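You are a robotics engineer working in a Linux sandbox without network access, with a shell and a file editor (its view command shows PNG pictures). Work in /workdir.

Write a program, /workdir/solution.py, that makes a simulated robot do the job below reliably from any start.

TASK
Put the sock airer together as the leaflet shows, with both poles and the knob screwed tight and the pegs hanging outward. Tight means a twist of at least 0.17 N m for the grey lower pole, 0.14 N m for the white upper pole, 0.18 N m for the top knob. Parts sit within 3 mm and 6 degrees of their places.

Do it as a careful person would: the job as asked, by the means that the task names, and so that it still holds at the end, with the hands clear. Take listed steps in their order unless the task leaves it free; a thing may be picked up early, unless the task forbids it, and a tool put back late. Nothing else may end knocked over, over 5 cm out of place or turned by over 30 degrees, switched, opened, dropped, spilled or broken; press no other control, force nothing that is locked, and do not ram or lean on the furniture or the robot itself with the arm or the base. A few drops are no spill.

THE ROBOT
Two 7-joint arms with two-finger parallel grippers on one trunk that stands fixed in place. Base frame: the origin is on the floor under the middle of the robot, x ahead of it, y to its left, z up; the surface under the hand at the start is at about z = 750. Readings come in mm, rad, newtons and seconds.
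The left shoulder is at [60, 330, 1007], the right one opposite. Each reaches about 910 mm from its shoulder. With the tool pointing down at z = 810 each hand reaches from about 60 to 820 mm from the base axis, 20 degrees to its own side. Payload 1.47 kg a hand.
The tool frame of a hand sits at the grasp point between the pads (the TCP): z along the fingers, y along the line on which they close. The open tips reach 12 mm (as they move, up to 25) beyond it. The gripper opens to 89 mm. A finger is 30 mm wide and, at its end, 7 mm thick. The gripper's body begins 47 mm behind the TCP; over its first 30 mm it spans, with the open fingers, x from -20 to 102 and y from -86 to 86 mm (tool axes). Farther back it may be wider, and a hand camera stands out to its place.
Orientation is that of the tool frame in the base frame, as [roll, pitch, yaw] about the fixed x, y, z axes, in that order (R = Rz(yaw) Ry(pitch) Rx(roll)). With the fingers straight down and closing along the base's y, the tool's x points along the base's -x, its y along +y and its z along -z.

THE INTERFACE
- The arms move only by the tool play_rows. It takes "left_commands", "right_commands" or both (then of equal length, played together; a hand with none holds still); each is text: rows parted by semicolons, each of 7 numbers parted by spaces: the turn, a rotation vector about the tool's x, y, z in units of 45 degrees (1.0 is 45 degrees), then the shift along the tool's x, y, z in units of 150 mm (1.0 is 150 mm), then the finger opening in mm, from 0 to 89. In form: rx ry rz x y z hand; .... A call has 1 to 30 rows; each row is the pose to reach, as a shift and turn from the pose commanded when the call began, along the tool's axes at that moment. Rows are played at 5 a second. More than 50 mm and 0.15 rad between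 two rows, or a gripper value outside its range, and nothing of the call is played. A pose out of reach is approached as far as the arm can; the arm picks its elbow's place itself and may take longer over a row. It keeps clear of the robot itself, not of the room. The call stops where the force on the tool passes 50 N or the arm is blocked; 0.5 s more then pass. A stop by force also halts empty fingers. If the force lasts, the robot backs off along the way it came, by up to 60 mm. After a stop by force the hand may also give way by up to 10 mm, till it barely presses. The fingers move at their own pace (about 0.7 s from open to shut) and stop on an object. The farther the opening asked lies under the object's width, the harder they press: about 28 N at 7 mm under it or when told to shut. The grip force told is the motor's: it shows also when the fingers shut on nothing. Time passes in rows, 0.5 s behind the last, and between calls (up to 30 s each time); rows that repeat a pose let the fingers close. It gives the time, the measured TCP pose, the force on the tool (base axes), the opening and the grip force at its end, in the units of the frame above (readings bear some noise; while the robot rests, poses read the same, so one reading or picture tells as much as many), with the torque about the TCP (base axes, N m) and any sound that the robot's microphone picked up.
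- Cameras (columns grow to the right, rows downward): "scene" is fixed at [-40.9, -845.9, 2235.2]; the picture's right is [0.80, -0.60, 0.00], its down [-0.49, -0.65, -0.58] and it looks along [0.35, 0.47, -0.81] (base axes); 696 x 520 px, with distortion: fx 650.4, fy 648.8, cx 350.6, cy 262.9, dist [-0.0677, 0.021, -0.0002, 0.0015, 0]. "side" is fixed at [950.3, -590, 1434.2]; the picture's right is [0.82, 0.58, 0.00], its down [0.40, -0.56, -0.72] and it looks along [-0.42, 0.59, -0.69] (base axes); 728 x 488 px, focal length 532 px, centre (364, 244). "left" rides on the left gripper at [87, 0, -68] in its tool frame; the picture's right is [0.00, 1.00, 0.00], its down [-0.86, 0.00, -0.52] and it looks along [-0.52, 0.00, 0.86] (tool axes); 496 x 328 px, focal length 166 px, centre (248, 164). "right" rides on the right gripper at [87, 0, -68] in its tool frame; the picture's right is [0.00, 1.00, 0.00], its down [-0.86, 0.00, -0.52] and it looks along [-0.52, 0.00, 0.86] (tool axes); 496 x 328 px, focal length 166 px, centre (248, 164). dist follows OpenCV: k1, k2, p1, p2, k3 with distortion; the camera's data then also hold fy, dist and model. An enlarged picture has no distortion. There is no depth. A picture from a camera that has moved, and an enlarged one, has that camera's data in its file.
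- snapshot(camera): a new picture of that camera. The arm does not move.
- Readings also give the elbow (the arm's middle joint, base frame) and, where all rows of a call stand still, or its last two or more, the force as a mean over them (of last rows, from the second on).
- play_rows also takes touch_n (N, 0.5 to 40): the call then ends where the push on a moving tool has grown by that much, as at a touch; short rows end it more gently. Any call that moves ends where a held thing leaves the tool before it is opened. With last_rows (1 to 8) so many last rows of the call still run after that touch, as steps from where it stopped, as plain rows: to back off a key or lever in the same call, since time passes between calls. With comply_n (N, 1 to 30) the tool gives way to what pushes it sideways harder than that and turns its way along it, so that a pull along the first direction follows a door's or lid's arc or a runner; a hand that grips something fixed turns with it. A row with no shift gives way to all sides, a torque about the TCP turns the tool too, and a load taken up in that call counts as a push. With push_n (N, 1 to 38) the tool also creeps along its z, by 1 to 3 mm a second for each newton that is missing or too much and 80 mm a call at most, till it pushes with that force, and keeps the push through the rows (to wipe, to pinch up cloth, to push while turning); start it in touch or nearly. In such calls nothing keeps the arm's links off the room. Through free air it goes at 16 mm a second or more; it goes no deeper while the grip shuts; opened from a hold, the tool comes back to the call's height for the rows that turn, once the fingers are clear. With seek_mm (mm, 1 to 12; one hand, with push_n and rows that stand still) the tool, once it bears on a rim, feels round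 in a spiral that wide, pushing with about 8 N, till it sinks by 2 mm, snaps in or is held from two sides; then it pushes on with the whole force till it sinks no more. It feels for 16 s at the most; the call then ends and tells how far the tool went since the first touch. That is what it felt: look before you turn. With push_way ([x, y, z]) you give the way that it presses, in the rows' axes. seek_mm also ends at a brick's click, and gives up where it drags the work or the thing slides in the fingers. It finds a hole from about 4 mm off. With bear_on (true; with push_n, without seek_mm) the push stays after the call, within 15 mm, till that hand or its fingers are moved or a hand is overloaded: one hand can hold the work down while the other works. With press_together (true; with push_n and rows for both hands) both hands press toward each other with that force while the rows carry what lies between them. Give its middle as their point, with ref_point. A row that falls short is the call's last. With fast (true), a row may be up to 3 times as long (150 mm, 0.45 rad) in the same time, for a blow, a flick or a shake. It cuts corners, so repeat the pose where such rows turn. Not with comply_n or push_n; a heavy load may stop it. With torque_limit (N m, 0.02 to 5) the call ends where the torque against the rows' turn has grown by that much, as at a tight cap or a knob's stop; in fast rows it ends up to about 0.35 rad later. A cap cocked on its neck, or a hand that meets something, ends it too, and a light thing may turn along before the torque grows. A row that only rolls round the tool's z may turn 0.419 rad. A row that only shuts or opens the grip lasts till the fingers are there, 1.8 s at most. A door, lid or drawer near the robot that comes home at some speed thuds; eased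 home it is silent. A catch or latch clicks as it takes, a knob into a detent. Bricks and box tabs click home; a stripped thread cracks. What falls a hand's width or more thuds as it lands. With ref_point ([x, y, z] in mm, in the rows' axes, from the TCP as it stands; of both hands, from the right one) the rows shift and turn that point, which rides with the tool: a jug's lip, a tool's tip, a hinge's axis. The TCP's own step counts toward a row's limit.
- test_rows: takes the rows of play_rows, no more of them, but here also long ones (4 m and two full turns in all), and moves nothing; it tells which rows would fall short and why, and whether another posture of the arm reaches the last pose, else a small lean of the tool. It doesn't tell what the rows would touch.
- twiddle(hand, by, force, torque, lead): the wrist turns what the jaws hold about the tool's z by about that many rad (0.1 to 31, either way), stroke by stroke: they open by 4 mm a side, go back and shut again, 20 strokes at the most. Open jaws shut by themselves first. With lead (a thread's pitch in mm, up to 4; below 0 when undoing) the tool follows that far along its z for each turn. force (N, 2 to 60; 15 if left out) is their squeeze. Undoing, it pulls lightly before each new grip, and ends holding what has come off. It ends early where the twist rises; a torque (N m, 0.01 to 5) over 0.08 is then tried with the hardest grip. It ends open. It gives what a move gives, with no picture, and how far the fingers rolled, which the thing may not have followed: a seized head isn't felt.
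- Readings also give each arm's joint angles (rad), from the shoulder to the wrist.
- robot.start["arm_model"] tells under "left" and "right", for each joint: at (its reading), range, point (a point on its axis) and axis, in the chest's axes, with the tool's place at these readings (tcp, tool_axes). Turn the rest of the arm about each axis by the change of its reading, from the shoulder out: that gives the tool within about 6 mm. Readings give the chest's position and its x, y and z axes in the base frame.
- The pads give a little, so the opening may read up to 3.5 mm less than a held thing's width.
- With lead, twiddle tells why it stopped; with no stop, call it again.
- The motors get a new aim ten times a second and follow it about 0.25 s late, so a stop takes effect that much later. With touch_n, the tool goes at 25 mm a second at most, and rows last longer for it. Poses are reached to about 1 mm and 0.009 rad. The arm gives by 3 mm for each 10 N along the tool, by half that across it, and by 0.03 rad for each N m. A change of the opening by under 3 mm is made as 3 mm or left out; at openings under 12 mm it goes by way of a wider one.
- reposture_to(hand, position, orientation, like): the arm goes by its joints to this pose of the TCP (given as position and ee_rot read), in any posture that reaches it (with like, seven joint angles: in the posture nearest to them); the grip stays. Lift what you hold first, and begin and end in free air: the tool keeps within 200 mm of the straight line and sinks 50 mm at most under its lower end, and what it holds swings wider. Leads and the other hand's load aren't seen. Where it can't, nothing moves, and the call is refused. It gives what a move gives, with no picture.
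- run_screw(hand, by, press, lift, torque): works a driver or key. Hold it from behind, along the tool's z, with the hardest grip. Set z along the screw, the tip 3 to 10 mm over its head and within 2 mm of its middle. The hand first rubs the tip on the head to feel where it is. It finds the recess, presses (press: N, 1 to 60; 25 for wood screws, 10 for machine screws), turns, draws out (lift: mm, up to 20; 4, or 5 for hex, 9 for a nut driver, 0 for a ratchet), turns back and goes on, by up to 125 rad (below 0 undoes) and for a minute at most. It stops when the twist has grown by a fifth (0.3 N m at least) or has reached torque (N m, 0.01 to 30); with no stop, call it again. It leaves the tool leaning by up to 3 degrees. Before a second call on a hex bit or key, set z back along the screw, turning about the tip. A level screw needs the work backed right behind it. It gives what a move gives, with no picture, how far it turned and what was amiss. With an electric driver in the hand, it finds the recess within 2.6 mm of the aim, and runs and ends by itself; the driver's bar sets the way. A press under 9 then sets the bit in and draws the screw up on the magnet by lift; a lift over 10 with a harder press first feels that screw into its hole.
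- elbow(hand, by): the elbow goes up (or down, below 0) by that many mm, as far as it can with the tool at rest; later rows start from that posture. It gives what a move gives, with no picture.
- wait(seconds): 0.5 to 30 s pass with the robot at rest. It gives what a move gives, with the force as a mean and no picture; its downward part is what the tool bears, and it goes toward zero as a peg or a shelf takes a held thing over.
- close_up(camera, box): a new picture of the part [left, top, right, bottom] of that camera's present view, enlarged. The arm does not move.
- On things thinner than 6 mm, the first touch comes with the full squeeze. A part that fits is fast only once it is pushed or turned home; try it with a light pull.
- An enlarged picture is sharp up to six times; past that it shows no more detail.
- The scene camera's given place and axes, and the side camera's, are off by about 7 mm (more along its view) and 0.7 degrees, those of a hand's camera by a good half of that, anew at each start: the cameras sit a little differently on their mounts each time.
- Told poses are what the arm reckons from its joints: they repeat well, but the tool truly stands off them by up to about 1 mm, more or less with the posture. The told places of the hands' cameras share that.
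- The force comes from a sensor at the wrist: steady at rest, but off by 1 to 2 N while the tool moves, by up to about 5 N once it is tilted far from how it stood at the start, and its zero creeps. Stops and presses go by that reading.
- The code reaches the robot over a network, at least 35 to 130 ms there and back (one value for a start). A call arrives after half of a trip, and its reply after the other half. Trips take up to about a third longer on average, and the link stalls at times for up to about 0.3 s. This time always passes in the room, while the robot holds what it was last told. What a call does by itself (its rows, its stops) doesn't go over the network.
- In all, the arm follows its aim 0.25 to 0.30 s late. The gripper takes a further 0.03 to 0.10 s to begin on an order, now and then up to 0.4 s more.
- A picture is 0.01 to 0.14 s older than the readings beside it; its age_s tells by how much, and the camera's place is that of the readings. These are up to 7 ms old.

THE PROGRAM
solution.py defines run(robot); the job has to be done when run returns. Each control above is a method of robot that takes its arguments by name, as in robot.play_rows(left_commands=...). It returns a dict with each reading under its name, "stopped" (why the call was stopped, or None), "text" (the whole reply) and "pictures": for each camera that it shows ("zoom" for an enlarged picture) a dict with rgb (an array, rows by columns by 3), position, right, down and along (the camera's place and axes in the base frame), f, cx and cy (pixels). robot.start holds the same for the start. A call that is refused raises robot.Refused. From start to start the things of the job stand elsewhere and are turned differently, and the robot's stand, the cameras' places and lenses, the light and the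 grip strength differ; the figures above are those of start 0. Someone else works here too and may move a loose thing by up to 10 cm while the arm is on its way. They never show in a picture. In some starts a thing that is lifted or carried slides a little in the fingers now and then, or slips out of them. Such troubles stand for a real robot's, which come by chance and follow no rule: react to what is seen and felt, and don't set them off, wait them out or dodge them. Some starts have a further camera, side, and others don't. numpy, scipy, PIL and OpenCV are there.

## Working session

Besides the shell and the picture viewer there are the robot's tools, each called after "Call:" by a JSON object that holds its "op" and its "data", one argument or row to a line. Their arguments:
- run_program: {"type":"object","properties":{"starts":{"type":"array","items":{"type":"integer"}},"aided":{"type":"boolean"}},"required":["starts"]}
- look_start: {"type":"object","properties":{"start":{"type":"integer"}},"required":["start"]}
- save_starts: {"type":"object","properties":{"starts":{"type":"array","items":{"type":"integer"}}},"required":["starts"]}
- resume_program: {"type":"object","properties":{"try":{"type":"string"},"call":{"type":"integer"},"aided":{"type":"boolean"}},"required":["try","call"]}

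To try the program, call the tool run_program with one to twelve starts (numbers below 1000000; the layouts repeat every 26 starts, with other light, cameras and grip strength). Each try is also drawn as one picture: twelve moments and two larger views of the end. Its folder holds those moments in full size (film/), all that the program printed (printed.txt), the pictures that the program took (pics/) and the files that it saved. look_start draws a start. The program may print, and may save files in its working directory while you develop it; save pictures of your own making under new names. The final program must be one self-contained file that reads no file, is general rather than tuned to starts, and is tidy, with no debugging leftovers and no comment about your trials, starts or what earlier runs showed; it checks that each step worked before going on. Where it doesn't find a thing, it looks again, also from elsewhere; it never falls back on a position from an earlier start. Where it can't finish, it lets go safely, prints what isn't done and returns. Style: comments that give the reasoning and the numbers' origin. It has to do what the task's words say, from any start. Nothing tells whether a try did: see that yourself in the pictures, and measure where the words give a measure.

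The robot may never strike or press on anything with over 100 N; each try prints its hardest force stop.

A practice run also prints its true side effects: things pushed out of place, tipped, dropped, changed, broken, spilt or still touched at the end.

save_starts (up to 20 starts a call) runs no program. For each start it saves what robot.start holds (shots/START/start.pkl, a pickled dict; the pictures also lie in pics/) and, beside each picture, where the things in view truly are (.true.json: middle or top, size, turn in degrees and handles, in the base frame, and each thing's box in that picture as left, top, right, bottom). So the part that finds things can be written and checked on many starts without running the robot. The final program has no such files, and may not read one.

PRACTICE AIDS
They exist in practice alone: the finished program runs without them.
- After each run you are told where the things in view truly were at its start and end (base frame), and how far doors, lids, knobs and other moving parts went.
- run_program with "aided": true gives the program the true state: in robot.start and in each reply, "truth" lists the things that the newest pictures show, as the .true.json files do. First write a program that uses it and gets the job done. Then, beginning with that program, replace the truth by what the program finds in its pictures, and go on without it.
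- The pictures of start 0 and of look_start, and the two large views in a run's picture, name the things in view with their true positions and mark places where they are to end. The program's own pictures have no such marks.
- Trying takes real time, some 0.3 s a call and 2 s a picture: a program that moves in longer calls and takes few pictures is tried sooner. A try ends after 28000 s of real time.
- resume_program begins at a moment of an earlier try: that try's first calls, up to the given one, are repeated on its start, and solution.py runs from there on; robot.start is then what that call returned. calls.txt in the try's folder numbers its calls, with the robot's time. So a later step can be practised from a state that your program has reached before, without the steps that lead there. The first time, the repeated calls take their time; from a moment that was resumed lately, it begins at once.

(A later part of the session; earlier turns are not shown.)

Call:
{"op": "run_program", "data": {
  "starts": [26,27,28,29,30,31,32,33,34,35,36,37],
  "aided": true
}}

```text
start 26: the program ran to its end; ended at 1746 s after 919 calls; force stops 0; side effects: none; picture: runs/012_start26/film.png
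truly, at the start (base frame, mm): airer foot middle [586.0, 25.0, 767.0], turned -131.0 degrees; drip dish middle [663.0, 355.0, 767.0], turned 90.0 degrees; slotted hub middle [525.0, 329.0, 772.0], turned 76.0 degrees; lock disc middle [408.0, 238.0, 765.0], turned 127.0 degrees; airer arm middle [450.0, -171.0, 781.0], turned -90.0 degrees; hanging peg middle [452.0, -368.0, 758.0], turned 163.0 degrees; airer arm middle [500.0, -171.0, 781.0], turned -90.0 degrees; hanging peg middle [480.0, -351.0, 764.0], turned 28.0 degrees; airer arm middle [550.0, -171.0, 781.0], turned -90.0 degrees; hanging peg middle [530.0, -270.0, 764.0], turned 93.0 degrees; airer arm middle [600.0, -171.0, 781.0], turned -90.0 degrees; hanging peg middle [598.0, -265.0, 764.0], turned 132.0 degrees; airer arm middle [650.0, -171.0, 781.0], turned -90.0 degrees; hanging peg middle [765.0, -290.0, 758.0], turned -93.0 degrees; airer arm middle [700.0, -171.0, 781.0], turned -90.0 degrees; hanging peg middle [749.0, -177.0, 763.0], turned -35.0 degrees
truly, at the end (base frame, mm): airer foot middle [467.0, 7.0, 767.0], turned -127.0 degrees; drip dish middle [467.0, 7.0, 775.0], turned 65.0 degrees; slotted hub middle [467.0, 7.0, 919.0], turned 34.0 degrees; lock disc middle [467.0, 7.0, 943.0], turned 79.0 degrees; airer arm middle [462.0, 80.0, 929.0], turned 94.0 degrees; hanging peg middle [581.0, -48.0, 923.0], turned -26.0 degrees; airer arm middle [533.0, -24.0, 928.0], turned -26.0 degrees; hanging peg middle [363.0, -64.0, 923.0], turned -146.0 degrees; airer arm middle [407.0, -34.0, 928.0], turned -146.0 degrees; hanging peg middle [477.0, -119.0, 923.0], turned -86.0 degrees; airer arm middle [473.0, -65.0, 928.0], turned -85.0 degrees; hanging peg middle [458.0, 134.0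, 923.0], turned 94.0 degrees; airer arm middle [402.0, 39.0, 928.0], turned 154.0 degrees; hanging peg middle [572.0, 78.0, 923.0], turned 34.0 degrees; airer arm middle [527.0, 48.0, 928.0], turned 34.0 degrees; hanging peg middle [354.0, 63.0, 923.0], turned 154.0 degrees
The airer is put together.

start 27: the program ran to its end; ended at 1641 s after 916 calls; force stops 0; side effects: none; picture: runs/012_start27/film.png
truly, at the start (base frame, mm): airer foot middle [677.0, 2.0, 767.0], turned -16.0 degrees; drip dish middle [693.0, 289.0, 767.0], turned 161.0 degrees; slotted hub middle [470.0, 336.0, 772.0], turned -7.0 degrees; lock disc middle [479.0, 185.0, 766.0], turned 14.0 degrees; airer arm middle [455.0, -177.0, 781.0], turned -95.0 degrees; hanging peg middle [481.0, -379.0, 761.0], turned 146.0 degrees; airer arm middle [505.0, -181.0, 781.0], turned -95.0 degrees; hanging peg middle [552.0, -399.0, 756.0], turned 106.0 degrees; airer arm middle [555.0, -185.0, 781.0], turned -95.0 degrees; hanging peg middle [407.0, -250.0, 762.0], turned -98.0 degrees; airer arm middle [605.0, -189.0, 781.0], turned -95.0 degrees; hanging peg middle [608.0, -385.0, 761.0], turned 59.0 degrees; airer arm middle [655.0, -194.0, 781.0], turned -95.0 degrees; hanging peg middle [740.0, -262.0, 762.0], turned -46.0 degrees; airer arm middle [701.0, -197.0, 781.0], turned -102.0 degrees; hanging peg middle [774.0, -181.0, 758.0], turned 179.0 degrees
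truly, at the end (base frame, mm): airer foot middle [473.0, -30.0, 767.0], turned -25.0 degrees; drip dish middle [473.0, -31.0, 775.0], turned 80.0 degrees; slotted hub middle [473.0, -30.0, 919.0], turned -44.0 degrees; lock disc middle [473.0, -31.0, 943.0], turned -14.0 degrees; airer arm middle [544.0, -10.0, 929.0], turned 16.0 degrees; hanging peg middle [506.0, 92.0, 923.0], turned 75.0 degrees; airer arm middle [492.0, 40.0, 928.0], turned 75.0 degrees; hanging peg middle [595.0, 4.0, 923.0], turned 16.0 degrees; airer arm middle [526.0, -81.0, 928.0], turned -44.0 degrees; hanging peg middle [443.0, -153.0, 923.0], turned -104.0 degrees; airer arm middle [421.0, 20.0, 928.0], turned 137.0 degrees; hanging peg middle [564.0, -118.0, 923.0], turned -44.0 degrees; airer arm middle [403.0, -50.0, 928.0], turned -164.0 degrees; hanging peg middle [382.0, 58.0, 923.0], turned 137.0 degrees; airer arm middle [456.0, -101.0, 928.0], turned -104.0 degrees; hanging peg middle [352.0, -65.0, 923.0], turned -164.0 degrees
The airer is put together.

start 28: the program ran to its end; ended at 1191 s after 621 calls; force stops 0; side effects: none; picture: runs/012_start28/film.png
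truly, at the start (base frame, mm): airer foot middle [676.0, -104.0, 767.0], turned 168.0 degrees; drip dish middle [751.0, 222.0, 767.0], turned 172.0 degrees; slotted hub middle [545.0, 260.0, 772.0], turned 5.0 degrees; lock disc middle [472.0, 136.0, 766.0], turned 42.0 degrees; airer arm middle [491.0, -324.0, 781.0], turned -89.0 degrees; hanging peg middle [524.0, -449.0, 792.0], turned -100.0 degrees; airer arm middle [541.0, -323.0, 781.0], turned -89.0 degrees; hanging peg middle [588.0, -507.0, 763.0], turned -64.0 degrees; airer arm middle [591.0, -322.0, 781.0], turned -89.0 degrees; hanging peg middle [484.0, -542.0, 756.0], turned 72.0 degrees; airer arm middle [641.0, -321.0, 781.0], turned -89.0 degrees; hanging peg middle [461.0, -418.0, 764.0], turned 95.0 degrees; airer arm middle [691.0, -320.0, 781.0], turned -89.0 degrees; hanging peg middle [839.0, -362.0, 758.0], turned -59.0 degrees; airer arm middle [741.0, -319.0, 781.0], turned -89.0 degrees; hanging peg middle [829.0, -285.0, 758.0], turned 136.0 degrees
truly, at the end (base frame, mm): airer foot middle [505.0, -73.0, 767.0], turned 167.0 degrees; drip dish middle [505.0, -72.0, 775.0], turned 89.0 degrees; slotted hub middle [622.0, -56.0, 770.0], turned 100.0 degrees; lock disc middle [472.0, 136.0, 766.0], turned 42.0 degrees; airer arm middle [629.0, -35.0, 754.0], turned -31.0 degrees; hanging peg middle [524.0, -449.0, 792.0], turned -99.0 degrees; airer arm middle [539.0, -323.0, 781.0], turned -93.0 degrees; hanging peg middle [588.0, -507.0, 763.0], turned -64.0 degrees; airer arm middle [578.0, -128.0, 773.0], turned -10.0 degrees; hanging peg middle [484.0, -542.0, 756.0], turned 72.0 degrees; airer arm middle [495.0, 17.0, 777.0], turned 66.0 degrees; hanging peg middle [461.0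, -418.0, 764.0], turned 95.0 degrees; airer arm middle [578.0, -79.0, 787.0], turned -13.0 degrees; hanging peg middle [839.0, -362.0, 758.0], turned -59.0 degrees; airer arm middle [590.0, -109.0, 774.0], turned 3.0 degrees; hanging peg middle [829.0, -285.0, 758.0], turned 136.0 degrees
Not done: the arm is not where it was. Still to fit: 6 x arm, 1 x lock disc, 1 x knob, 6 x peg. The threads have not had their last check.

start 29: the program ran to its end; ended at 1567 s after 866 calls; force stops 0; side effects: none; picture: runs/012_start29/film.png
truly, at the start (base frame, mm): airer foot middle [647.0, -78.0, 767.0], turned 115.0 degrees; drip dish middle [663.0, 255.0, 767.0], turned 90.0 degrees; slotted hub middle [498.0, 337.0, 771.0], turned -163.0 degrees; lock disc middle [458.0, 226.0, 766.0], turned 178.0 degrees; airer arm middle [443.0, -272.0, 781.0], turned -90.0 degrees; hanging peg middle [435.0, -434.0, 764.0], turned 41.0 degrees; airer arm middle [493.0, -272.0, 781.0], turned -90.0 degrees; hanging peg middle [512.0, -454.0, 763.0], turned -61.0 degrees; airer arm middle [543.0, -272.0, 781.0], turned -90.0 degrees; hanging peg middle [417.0, -378.0, 761.0], turned 3.0 degrees; airer arm middle [593.0, -273.0, 781.0], turned -90.0 degrees; hanging peg middle [665.0, -489.0, 756.0], turned 59.0 degrees; airer arm middle [643.0, -273.0, 781.0], turned -90.0 degrees; hanging peg middle [768.0, -394.0, 758.0], turned -142.0 degrees; airer arm middle [693.0, -273.0, 781.0], turned -90.0 degrees; hanging peg middle [732.0, -254.0, 762.0], turned 176.0 degrees
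truly, at the end (base frame, mm): airer foot middle [457.0, -76.0, 767.0], turned 125.0 degrees; drip dish middle [457.0, -77.0, 775.0], turned -11.0 degrees; slotted hub middle [457.0, -76.0, 919.0], turned 149.0 degrees; lock disc middle [457.0, -76.0, 943.0], turned 148.0 degrees; airer arm middle [520.0, -113.0, 928.0], turned -31.0 degrees; hanging peg middle [568.0, -14.0, 923.0], turned 29.0 degrees; airer arm middle [458.0, -3.0, 928.0], turned 89.0 degrees; hanging peg middle [349.0, -10.0, 923.0], turned 149.0 degrees; airer arm middle [394.0, -111.0, 928.0], turned -150.0 degrees; hanging peg middle [455.0, -202.0, 923.0], turned -91.0 degrees; airer arm middle [521.0, -40.0, 928.0], turned 29.0 degrees; hanging peg middle [566.0, -140.0, 923.0], turned -31.0 degrees; airer arm middle [456.0, -148.0, 928.0], turned -91.0 degrees; hanging peg middle [459.0, 51.0, 923.0], turned 89.0 degrees; airer arm middle [395.0, -38.0, 929.0], turned 149.0 degrees; hanging peg middle [347.0, -138.0, 923.0], turned -150.0 degrees
The airer is put together.

start 30: the program ran to its end; ended at 1920 s after 1070 calls; force stops 0; side effects: none; picture: runs/012_start30/film.png
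truly, at the start (base frame, mm): airer foot middle [615.0, -81.0, 767.0], turned 30.0 degrees; drip dish middle [654.0, 276.0, 767.0], turned 89.0 degrees; slotted hub middle [470.0, 298.0, 772.0], turned 28.0 degrees; lock disc middle [537.0, 192.0, 766.0], turned 87.0 degrees; airer arm middle [450.0, -271.0, 781.0], turned -90.0 degrees; hanging peg middle [618.0, -373.0, 764.0], turned 114.0 degrees; airer arm middle [500.0, -271.0, 781.0], turned -90.0 degrees; hanging peg middle [451.0, -483.0, 758.0], turned 3.0 degrees; airer arm middle [550.0, -271.0, 781.0], turned -90.0 degrees; hanging peg middle [700.0, -454.0, 764.0], turned -160.0 degrees; airer arm middle [600.0, -271.0, 781.0], turned -90.0 degrees; hanging peg middle [523.0, -355.0, 764.0], turned -85.0 degrees; airer arm middle [650.0, -271.0, 781.0], turned -90.0 degrees; hanging peg middle [776.0, -321.0, 756.0], turned 34.0 degrees; airer arm middle [700.0, -271.0, 781.0], turned -90.0 degrees; hanging peg middle [728.0, -403.0, 763.0], turned 23.0 degrees
truly, at the end (base frame, mm): airer foot middle [464.0, -69.0, 767.0], turned 35.0 degrees; drip dish middle [463.0, -68.0, 775.0], turned -14.0 degrees; slotted hub middle [463.0, -69.0, 919.0], turned -4.0 degrees; lock disc middle [463.0, -70.0, 943.0], turned 60.0 degrees; airer arm middle [536.0, -74.0, 928.0], turned -4.0 degrees; hanging peg middle [410.0, 45.0, 923.0], turned 115.0 degrees; airer arm middle [504.0, -9.0, 929.0], turned 56.0 degrees; hanging peg middle [337.0, -59.0, 923.0], turned 176.0 degrees; airer arm middle [432.0, -4.0, 928.0], turned 115.0 degrees; hanging peg middle [590.0, -78.0, 923.0], turned -4.0 degrees; airer arm middle [495.0, -135.0, 928.0], turned -64.0 degrees; hanging peg middle [393.0, -174.0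, 923.0], turned -124.0 degrees; airer arm middle [423.0, -130.0, 928.0], turned -124.0 degrees; hanging peg middle [519.0, -183.0, 923.0], turned -64.0 degrees; airer arm middle [391.0, -64.0, 928.0], turned 176.0 degrees; hanging peg middle [534.0, 36.0, 923.0], turned 56.0 degrees
The airer is put together.

start 31: the program ran to its end; ended at 1157 s after 738 calls; force stops 0; side effects: none; picture: runs/012_start31/film.png
truly, at the start (base frame, mm): airer foot middle [655.0, -63.0, 767.0], turned 163.0 degrees; drip dish middle [748.0, 272.0, 766.0], turned -107.0 degrees; slotted hub middle [460.0, 285.0, 772.0], turned -28.0 degrees; lock disc middle [433.0, 103.0, 766.0], turned -144.0 degrees; airer arm middle [444.0, -257.0, 781.0], turned -87.0 degrees; hanging peg middle [559.0, -434.0, 764.0], turned -158.0 degrees; airer arm middle [494.0, -255.0, 781.0], turned -87.0 degrees; hanging peg middle [410.0, -367.0, 762.0], turned 176.0 degrees; airer arm middle [544.0, -253.0, 781.0], turned -87.0 degrees; hanging peg middle [550.0, -334.0, 764.0], turned -50.0 degrees; airer arm middle [594.0, -250.0, 781.0], turned -87.0 degrees; hanging peg middle [603.0, -403.0, 764.0], turned -112.0 degrees; airer arm middle [644.0, -248.0, 781.0], turned -87.0 degrees; hanging peg middle [790.0, -308.0, 758.0], turned -151.0 degrees; airer arm middle [694.0, -245.0, 781.0], turned -87.0 degrees; hanging peg middle [722.0, -335.0, 764.0], turned -125.0 degrees
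truly, at the end (base frame, mm): airer foot middle [460.0, -98.0, 767.0], turned 155.0 degrees; drip dish middle [459.0, -99.0, 775.0], turned -142.0 degrees; slotted hub middle [460.0, -98.0, 920.0], turned -64.0 degrees; lock disc middle [433.0, 103.0, 766.0], turned -144.0 degrees; airer arm middle [501.0, -37.0, 923.0], turned 57.0 degrees; hanging peg middle [559.0, -434.0, 764.0], turned -158.0 degrees; airer arm middle [535.0, -102.0, 925.0], turned -4.0 degrees; hanging peg middle [410.0, -367.0, 762.0], turned 176.0 degrees; airer arm middle [595.0, -115.0, 754.0], turned 137.0 degrees; hanging peg middle [550.0, -334.0, 764.0], turned -50.0 degrees; airer arm middle [594.0, -250.0, 781.0], turned -87.0 degrees; hanging peg middle [603.0, -403.0, 764.0], turned -112.0 degrees; airer arm middle [644.0, -248.0, 781.0], turned -87.0 degrees; hanging peg middle [790.0, -308.0, 758.0], turned -151.0 degrees; airer arm middle [694.0, -245.0, 781.0], turned -87.0 degrees; hanging peg middle [722.0, -335.0, 764.0], turned -125.0 degrees
Not done: the arm does not go down. Still to fit: 5 x arm, 1 x lock disc, 1 x knob, 6 x peg. The threads have not had their last check.

start 32: the program ran to its end; ended at 1777 s after 998 calls; force stops 0; side effects: none; picture: runs/012_start32/film.png
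truly, at the start (base frame, mm): airer foot middle [709.0, -50.0, 767.0], turned 13.0 degrees; drip dish middle [713.0, 255.0, 767.0], turned 90.0 degrees; slotted hub middle [538.0, 264.0, 772.0], turned 82.0 degrees; lock disc middle [515.0, 160.0, 766.0], turned 90.0 degrees; airer arm middle [498.0, -264.0, 781.0], turned -95.0 degrees; hanging peg middle [434.0, -379.0, 758.0], turned 45.0 degrees; airer arm middle [550.0, -271.0, 781.0], turned -90.0 degrees; hanging peg middle [497.0, -354.0, 764.0], turned 18.0 degrees; airer arm middle [600.0, -271.0, 781.0], turned -90.0 degrees; hanging peg middle [593.0, -449.0, 763.0], turned -57.0 degrees; airer arm middle [650.0, -271.0, 781.0], turned -90.0 degrees; hanging peg middle [674.0, -471.0, 758.0], turned -10.0 degrees; airer arm middle [700.0, -267.0, 781.0], turned -90.0 degrees; hanging peg middle [801.0, -364.0, 760.0], turned -11.0 degrees; airer arm middle [750.0, -271.0, 781.0], turned -90.0 degrees; hanging peg middle [723.0, -357.0, 764.0], turned 162.0 degrees
truly, at the end (base frame, mm): airer foot middle [515.0, -51.0, 767.0], turned 21.0 degrees; drip dish middle [515.0, -52.0, 775.0], turned -11.0 degrees; slotted hub middle [515.0, -51.0, 919.0], turned 37.0 degrees; lock disc middle [515.0, -51.0, 943.0], turned 64.0 degrees; airer arm middle [524.0, -123.0, 928.0], turned -83.0 degrees; hanging peg middle [415.0, -128.0, 923.0], turned -143.0 degrees; airer arm middle [448.0, -22.0, 928.0], turned 157.0 degrees; hanging peg middle [530.0, -177.0, 923.0], turned -83.0 degrees; airer arm middle [582.0, -79.0, 928.0], turned -23.0 degrees; hanging peg middle [399.0, -1.0, 923.0], turned 157.0 degrees; airer arm middle [506.0, 21.0, 929.0], turned 97.0 degrees; hanging peg middle [616.0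, 25.0, 923.0], turned 37.0 degrees; airer arm middle [457.0, -95.0, 928.0], turned -143.0 degrees; hanging peg middle [500.0, 75.0, 923.0], turned 97.0 degrees; airer arm middle [573.0, -7.0, 928.0], turned 37.0 degrees; hanging peg middle [632.0, -100.0, 923.0], turned -23.0 degrees
The airer is put together.

start 33: the program ran to its end; ended at 1318 s after 931 calls; force stops 0; side effects: airer arm3 is still touched; picture: runs/012_start33/film.png
truly, at the start (base frame, mm): airer foot middle [724.0, 111.0, 767.0], turned 106.0 degrees; drip dish middle [758.0, 411.0, 767.0], turned -130.0 degrees; slotted hub middle [577.0, 484.0, 772.0], turned 95.0 degrees; lock disc middle [527.0, 250.0, 766.0], turned 67.0 degrees; airer arm middle [500.0, -121.0, 781.0], turned -90.0 degrees; hanging peg middle [482.0, -203.0, 764.0], turned -174.0 degrees; airer arm middle [550.0, -121.0, 781.0], turned -90.0 degrees; hanging peg middle [471.0, -330.0, 758.0], turned -8.0 degrees; airer arm middle [600.0, -121.0, 781.0], turned -90.0 degrees; hanging peg middle [537.0, -337.0, 758.0], turned 106.0 degrees; airer arm middle [650.0, -121.0, 781.0], turned -90.0 degrees; hanging peg middle [746.0, -296.0, 765.0], turned 157.0 degrees; airer arm middle [700.0, -121.0, 781.0], turned -90.0 degrees; hanging peg middle [789.0, -251.0, 764.0], turned -57.0 degrees; airer arm middle [750.0, -121.0, 781.0], turned -90.0 degrees; hanging peg middle [847.0, -243.0, 758.0], turned 150.0 degrees
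truly, at the end (base frame, mm): airer foot middle [515.0, 49.0, 767.0], turned 106.0 degrees; drip dish middle [515.0, 49.0, 775.0], turned -173.0 degrees; slotted hub middle [514.0, 50.0, 920.0], turned 59.0 degrees; lock disc middle [527.0, 250.0, 766.0], turned 67.0 degrees; airer arm middle [588.0, 49.0, 925.0], turned -1.0 degrees; hanging peg middle [482.0, -203.0, 764.0], turned -174.0 degrees; airer arm middle [552.0, 113.0, 922.0], turned 59.0 degrees; hanging peg middle [471.0, -330.0, 758.0], turned -8.0 degrees; airer arm middle [479.0, 114.0, 924.0], turned 119.0 degrees; hanging peg middle [537.0, -337.0, 758.0], turned 106.0 degrees; airer arm middle [553.0, 112.0, 970.0], turned 59.0 degrees; hanging peg middle [746.0, -296.0, 765.0], turned 157.0 degrees; airer arm middle [700.0, -121.0, 781.0], turned -90.0 degrees; hanging peg middle [789.0, -251.0, 764.0], turned -57.0 degrees; airer arm middle [750.0, -121.0, 781.0], turned -90.0 degrees; hanging peg middle [847.0, -243.0, 758.0], turned 150.0 degrees
Not done: the arm does not go down. Still to fit: 4 x arm, 1 x lock disc, 1 x knob, 6 x peg. The threads have not had their last check.

start 34: the program ran to its end; ended at 1699 s after 924 calls; force stops 0; side effects: none; picture: runs/012_start34/film.png
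truly, at the start (base frame, mm): airer foot middle [652.0, 82.0, 767.0], turned -57.0 degrees; drip dish middle [646.0, 393.0, 767.0], turned 90.0 degrees; slotted hub middle [446.0, 461.0, 772.0], turned 110.0 degrees; lock disc middle [419.0, 263.0, 766.0], turned 65.0 degrees; airer arm middle [453.0, -127.0, 781.0], turned -92.0 degrees; hanging peg middle [438.0, -343.0, 758.0], turned 101.0 degrees; airer arm middle [503.0, -128.0, 781.0], turned -92.0 degrees; hanging peg middle [564.0, -238.0, 791.0], turned 31.0 degrees; airer arm middle [553.0, -130.0, 781.0], turned -92.0 degrees; hanging peg middle [408.0, -252.0, 763.0], turned -95.0 degrees; airer arm middle [603.0, -131.0, 781.0], turned -92.0 degrees; hanging peg middle [660.0, -343.0, 758.0], turned 135.0 degrees; airer arm middle [653.0, -132.0, 781.0], turned -92.0 degrees; hanging peg middle [754.0, -152.0, 762.0], turned -35.0 degrees; airer arm middle [703.0, -134.0, 781.0], turned -92.0 degrees; hanging peg middle [784.0, -232.0, 758.0], turned -5.0 degrees
truly, at the end (base frame, mm): airer foot middle [471.0, 30.0, 767.0], turned -50.0 degrees; drip dish middle [471.0, 29.0, 775.0], turned -11.0 degrees; slotted hub middle [472.0, 30.0, 919.0], turned 34.0 degrees; lock disc middle [472.0, 29.0, 943.0], turned 33.0 degrees; airer arm middle [532.0, 71.0, 929.0], turned 34.0 degrees; hanging peg middle [358.0, 87.0, 923.0], turned 153.0 degrees; airer arm middle [467.0, 103.0, 928.0], turned 93.0 degrees; hanging peg middle [464.0, 156.0, 923.0], turned 93.0 degrees; airer arm middle [537.0, -2.0, 928.0], turned -26.0 degrees; hanging peg middle [479.0, -96.0, 923.0], turned -87.0 degrees; airer arm middle [406.0, 63.0, 928.0], turned 153.0 degrees; hanging peg middle [577.0, 100.0, 923.0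], turned 33.0 degrees; airer arm middle [411.0, -10.0, 928.0], turned -146.0 degrees; hanging peg middle [585.0, -26.0, 923.0], turned -27.0 degrees; airer arm middle [476.0, -43.0, 928.0], turned -87.0 degrees; hanging peg middle [366.0, -40.0, 923.0], turned -146.0 degrees
The airer is put together.

start 35: the program ran to its end; ended at 1793 s after 977 calls; force stops 0; side effects: none; picture: runs/012_start35/film.png
truly, at the start (base frame, mm): airer foot middle [652.0, -147.0, 767.0], turned -95.0 degrees; drip dish middle [654.0, 180.0, 767.0], turned 87.0 degrees; slotted hub middle [425.0, 215.0, 772.0], turned -26.0 degrees; lock disc middle [408.0, 45.0, 766.0], turned 0.0 degrees; airer arm middle [450.0, -321.0, 781.0], turned -90.0 degrees; hanging peg middle [695.0, -490.0, 764.0], turned -90.0 degrees; airer arm middle [500.0, -321.0, 781.0], turned -90.0 degrees; hanging peg middle [607.0, -486.0, 764.0], turned 180.0 degrees; airer arm middle [550.0, -321.0, 781.0], turned -90.0 degrees; hanging peg middle [453.0, -495.0, 764.0], turned 73.0 degrees; airer arm middle [600.0, -321.0, 781.0], turned -90.0 degrees; hanging peg middle [644.0, -502.0, 764.0], turned -157.0 degrees; airer arm middle [650.0, -321.0, 781.0], turned -90.0 degrees; hanging peg middle [750.0, -376.0, 760.0], turned -13.0 degrees; airer arm middle [700.0, -321.0, 781.0], turned -90.0 degrees; hanging peg middle [772.0, -409.0, 756.0], turned -37.0 degrees
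truly, at the end (base frame, mm): airer foot middle [465.0, -159.0, 767.0], turned -104.0 degrees; drip dish middle [465.0, -159.0, 775.0], turned 45.0 degrees; slotted hub middle [465.0, -159.0, 919.0], turned -59.0 degrees; lock disc middle [465.0, -160.0, 943.0], turned -21.0 degrees; airer arm middle [501.0, -95.0, 928.0], turned 61.0 degrees; hanging peg middle [527.0, -48.0, 923.0], turned 61.0 degrees; airer arm middle [538.0, -157.0, 929.0], turned 1.0 degrees; hanging peg middle [339.0, -163.0, 923.0], turned -178.0 degrees; airer arm middle [503.0, -221.0, 928.0], turned -59.0 degrees; hanging peg middle [405.0, -270.0, 923.0], turned -119.0 degrees; airer arm middle [428.0, -96.0, 929.0], turned 121.0 degrees; hanging peg middle [400.0, -50.0, 923.0], turned 121.0 degrees; airer arm middle [393.0, -161.0, 928.0], turned -178.0 degrees; hanging peg middle [592.0, -156.0, 923.0], turned 1.0 degrees; airer arm middle [431.0, -223.0, 928.0], turned -119.0 degrees; hanging peg middle [532.0, -266.0, 923.0], turned -59.0 degrees
The airer is put together.

start 36: the program ran to its end; ended at 1292 s after 869 calls; force stops 0; side effects: none; picture: runs/012_start36/film.png
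truly, at the start (base frame, mm): airer foot middle [556.0, 1.0, 767.0], turned 98.0 degrees; drip dish middle [593.0, 320.0, 767.0], turned 92.0 degrees; slotted hub middle [470.0, 321.0, 772.0], turned 92.0 degrees; lock disc middle [385.0, 150.0, 766.0], turned 165.0 degrees; airer arm middle [402.0, -228.0, 781.0], turned -90.0 degrees; hanging peg middle [604.0, -406.0, 763.0], turned -63.0 degrees; airer arm middle [452.0, -228.0, 781.0], turned -90.0 degrees; hanging peg middle [417.0, -407.0, 762.0], turned 18.0 degrees; airer arm middle [502.0, -228.0, 781.0], turned -90.0 degrees; hanging peg middle [508.0, -395.0, 764.0], turned 74.0 degrees; airer arm middle [552.0, -228.0, 781.0], turned -90.0 degrees; hanging peg middle [408.0, -319.0, 764.0], turned 136.0 degrees; airer arm middle [602.0, -228.0, 781.0], turned -90.0 degrees; hanging peg middle [705.0, -303.0, 762.0], turned -36.0 degrees; airer arm middle [652.0, -228.0, 781.0], turned -90.0 degrees; hanging peg middle [753.0, -302.0, 758.0], turned 129.0 degrees
truly, at the end (base frame, mm): airer foot middle [419.0, -57.0, 767.0], turned 94.0 degrees; drip dish middle [420.0, -58.0, 775.0], turned 71.0 degrees; slotted hub middle [419.0, -57.0, 919.0], turned 66.0 degrees; lock disc middle [385.0, 150.0, 766.0], turned 165.0 degrees; airer arm middle [492.0, -49.0, 924.0], turned 6.0 degrees; hanging peg middle [604.0, -406.0, 763.0], turned -63.0 degrees; airer arm middle [450.0, 10.0, 925.0], turned 66.0 degrees; hanging peg middle [417.0, -407.0, 762.0], turned 18.0 degrees; airer arm middle [377.0, 3.0, 927.0], turned 126.0 degrees; hanging peg middle [508.0, -395.0, 764.0], turned 74.0 degrees; airer arm middle [463.0, -116.0, 926.0], turned -54.0 degrees; hanging peg middle [408.0, -319.0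, 764.0], turned 136.0 degrees; airer arm middle [620.0, -91.0, 763.0], turned 135.0 degrees; hanging peg middle [705.0, -303.0, 762.0], turned -36.0 degrees; airer arm middle [652.0, -228.0, 781.0], turned -90.0 degrees; hanging peg middle [753.0, -302.0, 758.0], turned 129.0 degrees
Not done: the arm does not go down. Still to fit: 3 x arm, 1 x lock disc, 1 x knob, 6 x peg. The threads have not had their last check.

start 37: the program ran to its end; ended at 1674 s after 885 calls; force stops 0; side effects: none; picture: runs/012_start37/film.png
truly, at the start (base frame, mm): airer foot middle [638.0, -13.0, 767.0], turned -40.0 degrees; drip dish middle [700.0, 343.0, 767.0], turned -177.0 degrees; slotted hub middle [439.0, 257.0, 772.0], turned 5.0 degrees; lock disc middle [470.0, 149.0, 766.0], turned -170.0 degrees; airer arm middle [450.0, -221.0, 781.0], turned -90.0 degrees; hanging peg middle [432.0, -413.0, 763.0], turned -126.0 degrees; airer arm middle [500.0, -221.0, 781.0], turned -90.0 degrees; hanging peg middle [549.0, -434.0, 758.0], turned 126.0 degrees; airer arm middle [550.0, -221.0, 781.0], turned -90.0 degrees; hanging peg middle [429.0, -364.0, 764.0], turned -79.0 degrees; airer arm middle [600.0, -221.0, 781.0], turned -90.0 degrees; hanging peg middle [581.0, -377.0, 764.0], turned 50.0 degrees; airer arm middle [650.0, -221.0, 781.0], turned -90.0 degrees; hanging peg middle [750.0, -315.0, 758.0], turned -155.0 degrees; airer arm middle [700.0, -221.0, 781.0], turned -90.0 degrees; hanging peg middle [778.0, -276.0, 758.0], turned -54.0 degrees
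truly, at the end (base frame, mm): airer foot middle [465.0, -60.0, 767.0], turned -33.0 degrees; drip dish middle [466.0, -60.0, 775.0], turned 103.0 degrees; slotted hub middle [465.0, -60.0, 919.0], turned -107.0 degrees; lock disc middle [465.0, -60.0, 943.0], turned 158.0 degrees; airer arm middle [487.0, 9.0, 929.0], turned 73.0 degrees; hanging peg middle [552.0, -153.0, 923.0], turned -47.0 degrees; airer arm middle [515.0, -113.0, 928.0], turned -47.0 degrees; hanging peg middle [589.0, -31.0, 923.0], turned 13.0 degrees; airer arm middle [536.0, -44.0, 928.0], turned 13.0 degrees; hanging peg middle [429.0, -181.0, 923.0], turned -107.0 degrees; airer arm middle [394.0, -76.0, 929.0], turned -167.0 degrees; hanging peg middle [342.0, -88.0, 923.0], turned -167.0 degrees; airer arm middle [416.0, -6.0, 928.0], turned 132.0 degrees; hanging peg middle [503.0, 61.0, 923.0], turned 73.0 degrees; airer arm middle [444.0, -130.0, 928.0], turned -107.0 degrees; hanging peg middle [380.0, 34.0, 923.0], turned 132.0 degrees
The airer is put together.
```

```bash
cd /workdir; for r in runs/012_*; do n=$(basename $r); echo "== $n $(./ev $n | grep SAVED | tail -1 | cut -c1-60) $(./ev $n | tail -1 | cut -c1-50)"; ./ev $n | grep -E "TROUBLE|CRASH" | sed -E 's/^\[([0-9]+) [^]]*\] TROUBLE/\1/' | cut -c1-90 | head -12; done
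```

```text
== 012_start26 [917 1742 139 p201] === SAVED end [919 1746 139 p201] END
523 the knob is not where it was
852 there is no getting at the peg
== 012_start27 [914 1637 173 p215] === SAVED end [916 1641 173 p215] END
467 the arm is not where it was
479 the arm is not where it was
== 012_start28 [295 634 48 p78] === SAVED arm6 [621 1191 147 p156] END
339 the arm does not sit in its place
398 the arm is not on the airer
406 lifting the arm was stopped: stopped in row 4 (right hand): the held thing left the to
444 the arm is not on the airer
505 the arm is not on the airer
538 the arm is not on the airer
583 the arm is not on the airer
615 the arm is not where it was
== 012_start29 [861 1563 108 p192] === SAVED end [863 1567 108 p192] END
== 012_start30 [1064 1917 183 p244] === SAVED end [1066 1920 183 p244] END
592 lifting the peg was stopped: stopped in row 3 (right hand): the force on the tool chan
607 the peg has shifted in the fingers
850 the peg is not on the airer
907 there is no getting at the peg
997 the peg is not where it was
== 012_start31 [331 664 53 p91] === SAVED arm5 [738 1157 80 p129] END
131 the foot does not follow the hand
370 the arm is not on the airer
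427 the arm does not go down
478 the arm does not go down
527 the arm does not go down
579 the arm does not go down
629 the arm does not go down
680 the arm does not go down
728 the arm does not go down
== 012_start32 [994 1771 165 p225] === SAVED end [997 1777 165 p225] END
290 the arm is not where it was
832 the peg is not where it was
896 there is no getting at the peg
913 the fingers shut to 0.0 mm at the peg
== 012_start33 [473 823 74 p107] === SAVED arm4 [931 1318 95 p140] END
368 the arm is not on the airer
434 the arm does not go down
536 the arm does not go down
592 the arm does not go down
648 the arm does not go down
704 the arm does not go down
760 the arm does not go down
816 the arm does not go down
872 the arm does not go down
925 the arm does not go down
== 012_start34 [920 1694 165 p210] === SAVED end [922 1699 165 p210] END
834 there is no getting at the peg
== 012_start35 [975 1791 197 p219] === SAVED end [976 1793 197 p219] END
686 the fingers shut to 0.0 mm at the peg
752 the fingers met something at the peg
868 the peg is not where it was
899 the peg cannot be fitted as it is held
== 012_start36 [413 768 73 p103] === SAVED arm3 [868 1292 124 p159] END
107 the fingers met something at the dish
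452 the arm is not on the airer
515 the arm does not go down
573 the arm does not go down
627 the arm does not go down
684 the arm does not go down
740 the arm does not go down
795 the arm does not go down
858 the arm does not go down
== 012_start37 [881 1670 157 p193] === SAVED end [883 1674 157 p193] END
760 the peg cannot be fitted as it is held
```

```bash
cd /workdir && mkdir -p dev/v012 && cp -r src solution.py dev/v012/; W=200 ./lg 012_start28 '^.30[0-9] ' '^.339 ' | cut -c1-200 | head -50
```

```text
300 p78 . r repo [403.8 -250.4 899.4] e [-0.2 -0. 0.1] F [0. 0.5 0.4] M [0.06 0.03 -0.05] w 32.40 0.10
301 p78 . r repo [391.1 -289.8 853.4] e [-0.2 0.2 0.6] F [0.3 0.9 0.3] M [-0.06 0.03 -0.02] w 32.40 0.00
302 p78 . r repo [491.6 -315.5 894.9] e [0.2 -0.3 0.3] F [-0.1 0.4 0.] M [-0.06 -0.02 0.] w 32.40 0.00
303 p78 . r repo [491.4 -314.8 844.2] e [0. 0.3 -0.5] F [-0.1 0.4 -0.4] M [-0.05 -0.01 0.01] w 32.40 0.00
304 p79 hover 0.96 [-0.28 0.73 0.04] -0.07
305 p79 . r play {'touch_n': 6.0} [491.1 -313.9 839.7] e [0.1 0.6 0.] F [-0.1 0.6 -0.2] M [-0.08 -0.03 0.01] w 32.40 0.00
306 p79 . r play {'touch_n': 6.0} [490.9 -314.5 799.7] e [0.3 0.2 0.] F [0.2 0.3 -0.2] M [-0.04 0.01 0.01] w 32.40 0.10
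307 p79 . r play [490.5 -314.5 799.5] e [-0.1 0.2 -0.2] F [-0.1 0.1 0.1] M [-0.02 0. 0.] w 8.10 27.70
308 p79 . r play {'touch_n': 12} [490.9 -314.4 814.9] e [0.3 0.3 0.2] F [-0.1 0.2 -0.4] M [-0.03 -0.02 -0.01] w 8.10 28.30
309 p79 . r play [490.5 -314.4 844.4] e [-0.1 0.3 -0.3] F [-0.4 0.1 -0.2] M [-0.01 -0.05 0.] w 8.10 28.00
310 p80 held 0.93 1 T([-0.09 -0.63 -0.18] [0. -0.1 0.2])
310 p80 FIT right arm [22. 0. 175.] T([566.47 -94.72 946.55] [-32.4 -177.1 0.1])
311 p80 . r repo [561. -210.7 944.2] e [-0. -0.5 -0.2] F [-0.3 0.6 -0.2] M [-0.09 -0.05 0.01] w 8.10 27.40
312 p80 . r repo [565.8 -96. 1052.5] e [-0.6 -1.3 -0.] F [0.1 0.1 -0.2] M [-0.01 0.02 0.] w 8.10 27.70
313 p80 . r repo [566.6 -95.4 1003.1] e [0.1 -0.7 0.5] F [-0.2 0.4 -0.6] M [-0.05 -0.04 0.01] w 8.10 28.00
314 p80 . r play {'touch_n': 6.0} [566.6 -94.3 982.4] e [0.1 0.4 0.8] F [-0.3 0.4 -0.3] M [-0.06 -0.04 0.01] w 8.10 27.70
316 p81 . l repo [447.6 229.5 1068.5] e [-0.5 0.3 0.4] F [-0.4 1.1 0.5] M [-0.05 -0.03 0.] w 88.10 0.00
317 p81 . l repo [490. 97.5 1070.5] e [-0.2 0.3 -0.3] F [-0.3 1.7 0.5] M [0.02 0.02 -0.05] w 88.10 0.10
318 p81 . l repo [488. 39.7 993.7] e [0. 0.2 -0.6] F [0. 1.6 1.1] M [0.12 0.1 -0.13] w 88.10 0.00
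320 p82 . l repo [542.1 44.9 1058.9] e [0.4 0.2 -0.3] F [-0.1 2. 1.2] M [0.14 0.05 -0.08] w 88.10 0.20
321 p82 . l repo [549.6 116.7 1056.8] e [-0.1 -0. -0.2] F [-0.4 2. 0.9] M [0.03 -0.03 0.04] w 88.10 0.00
322 p82 . l repo [550. 26.8 1026.6] e [0.3 0.1 -0.4] F [-0.7 1.6 0.8] M [0.05 -0.05 0.08] w 88.10 0.10
323 p83 airer True T([506.68 -72.04 749.38] [0. 0. -20.6]) 1 [0.8, 0.85, 0.63, 0.83, 0.97]
323 p83 lined up 3 0.93 T([0.85 0.43 0.09] [-0.3 0.4 -0.2]) base 0.97 T([0.38 0.26 0.02] [0.2 0. 0.]) 749.33
324 p83 . r play {'touch_n': 6.0} [565.5 -94.4 974.4] e [-0.1 0.1 -1.] F [-0.7 0.3 -0.4] M [-0.04 -0.1 0.] w 8.10 27.60
325 p83 . r play {'touch_n': 6.0} [565.6 -94.3 976.3] e [-0. 0.4 -0.1] F [-0.1 0.2 -0.5] M [-0.03 -0.01 0.] w 8.10 28.40
326 p83 . r play {'touch_n': 6.0} [566.1 -95.3 975.2] e [0.5 -0.3 -0.3] F [-0.4 0.3 -0.1] M [-0.05 -0.06 0.] w 8.10 27.80
327 p83 . r play {'touch_n': 6.0} [565.4 -94.2 976.4] e [0.4 0.1 0.7] F [-0.4 0.3 -0.2] M [-0.04 -0.05 -0.01] w 8.10 28.00
328 p83 . r play {'touch_n': 3} [565.3 -94.5 970.] e [0.3 -0.2 0.3] F [-0.3 0.3 0.] M [-0.05 -0.05 0.] w 8.10 28.30
329 p83 . r play {'touch_n': 4} [565.5 -94.2 945.9] e [0.5 0.1 2.2] F [0.1 -0.2 2.3] M [0.01 0.05 0.01] w 8.10 28.20
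329 p83 proud [-0.03 0.41 -0.5] [0.1 -0.2 2.3]
330 p83 . r play [564.5 -94.6 943.7] e [-0.5 -0.3 0.] F [-0.3 0.4 -0.4] M [-0.05 -0.04 0.] w 15.60 0.20
331 p83 . r play [564.5 -94.6 943.7] e [0. 0. 0.] F [-0.3 0.6 -0.2] M [-0.08 -0.04 0.] w 31.50 0.00
332 p83 . r play [564.4 -94.3 988.8] e [0.6 0.7 0.1] F [-0.3 0.4 -0.1] M [-0.07 -0.05 0.] w 31.50 0.10
334 p85 airer True T([505.1 -71.64 749.26] [0. -0. -20.5]) 1 [0.19, 0.59, 0.27, 0.36, 0.94]
334 p85 INSPECT <arm [527.4 -79.7 932.8] tilt7.7 yaw-20.5 q0.91> 2 T([1.34 0.11 8.53] [0.5 7.6 -0.1]) z 183.5 | true [0.3 -0.6 -0.5] -21.00 8
335 p85 . r repo [564.3 -94.7 1039.3] e [-0.1 -0.4 0.5] F [-0.3 0.4 0.] M [-0.06 -0.04 0.] w 31.50 0.00
336 p85 . r repo [566.6 -180.8 1031.8] e [0.8 -0.3 0.1] F [0.4 -0.2 -0.6] M [0.08 0.05 0.01] w 31.50 0.10
338 p86 . r repo [618.5 -172.9 1028.4] e [0.3 0.2 -0.] F [0.1 -0.1 -0.5] M [0.04 0.03 0.] w 31.50 0.10
339 p87 airer True T([505.03 -71.4 749.73] [0. -0. -20.6]) 1 [0.59, 0.69, 0.73, 0.62, 0.98]
```

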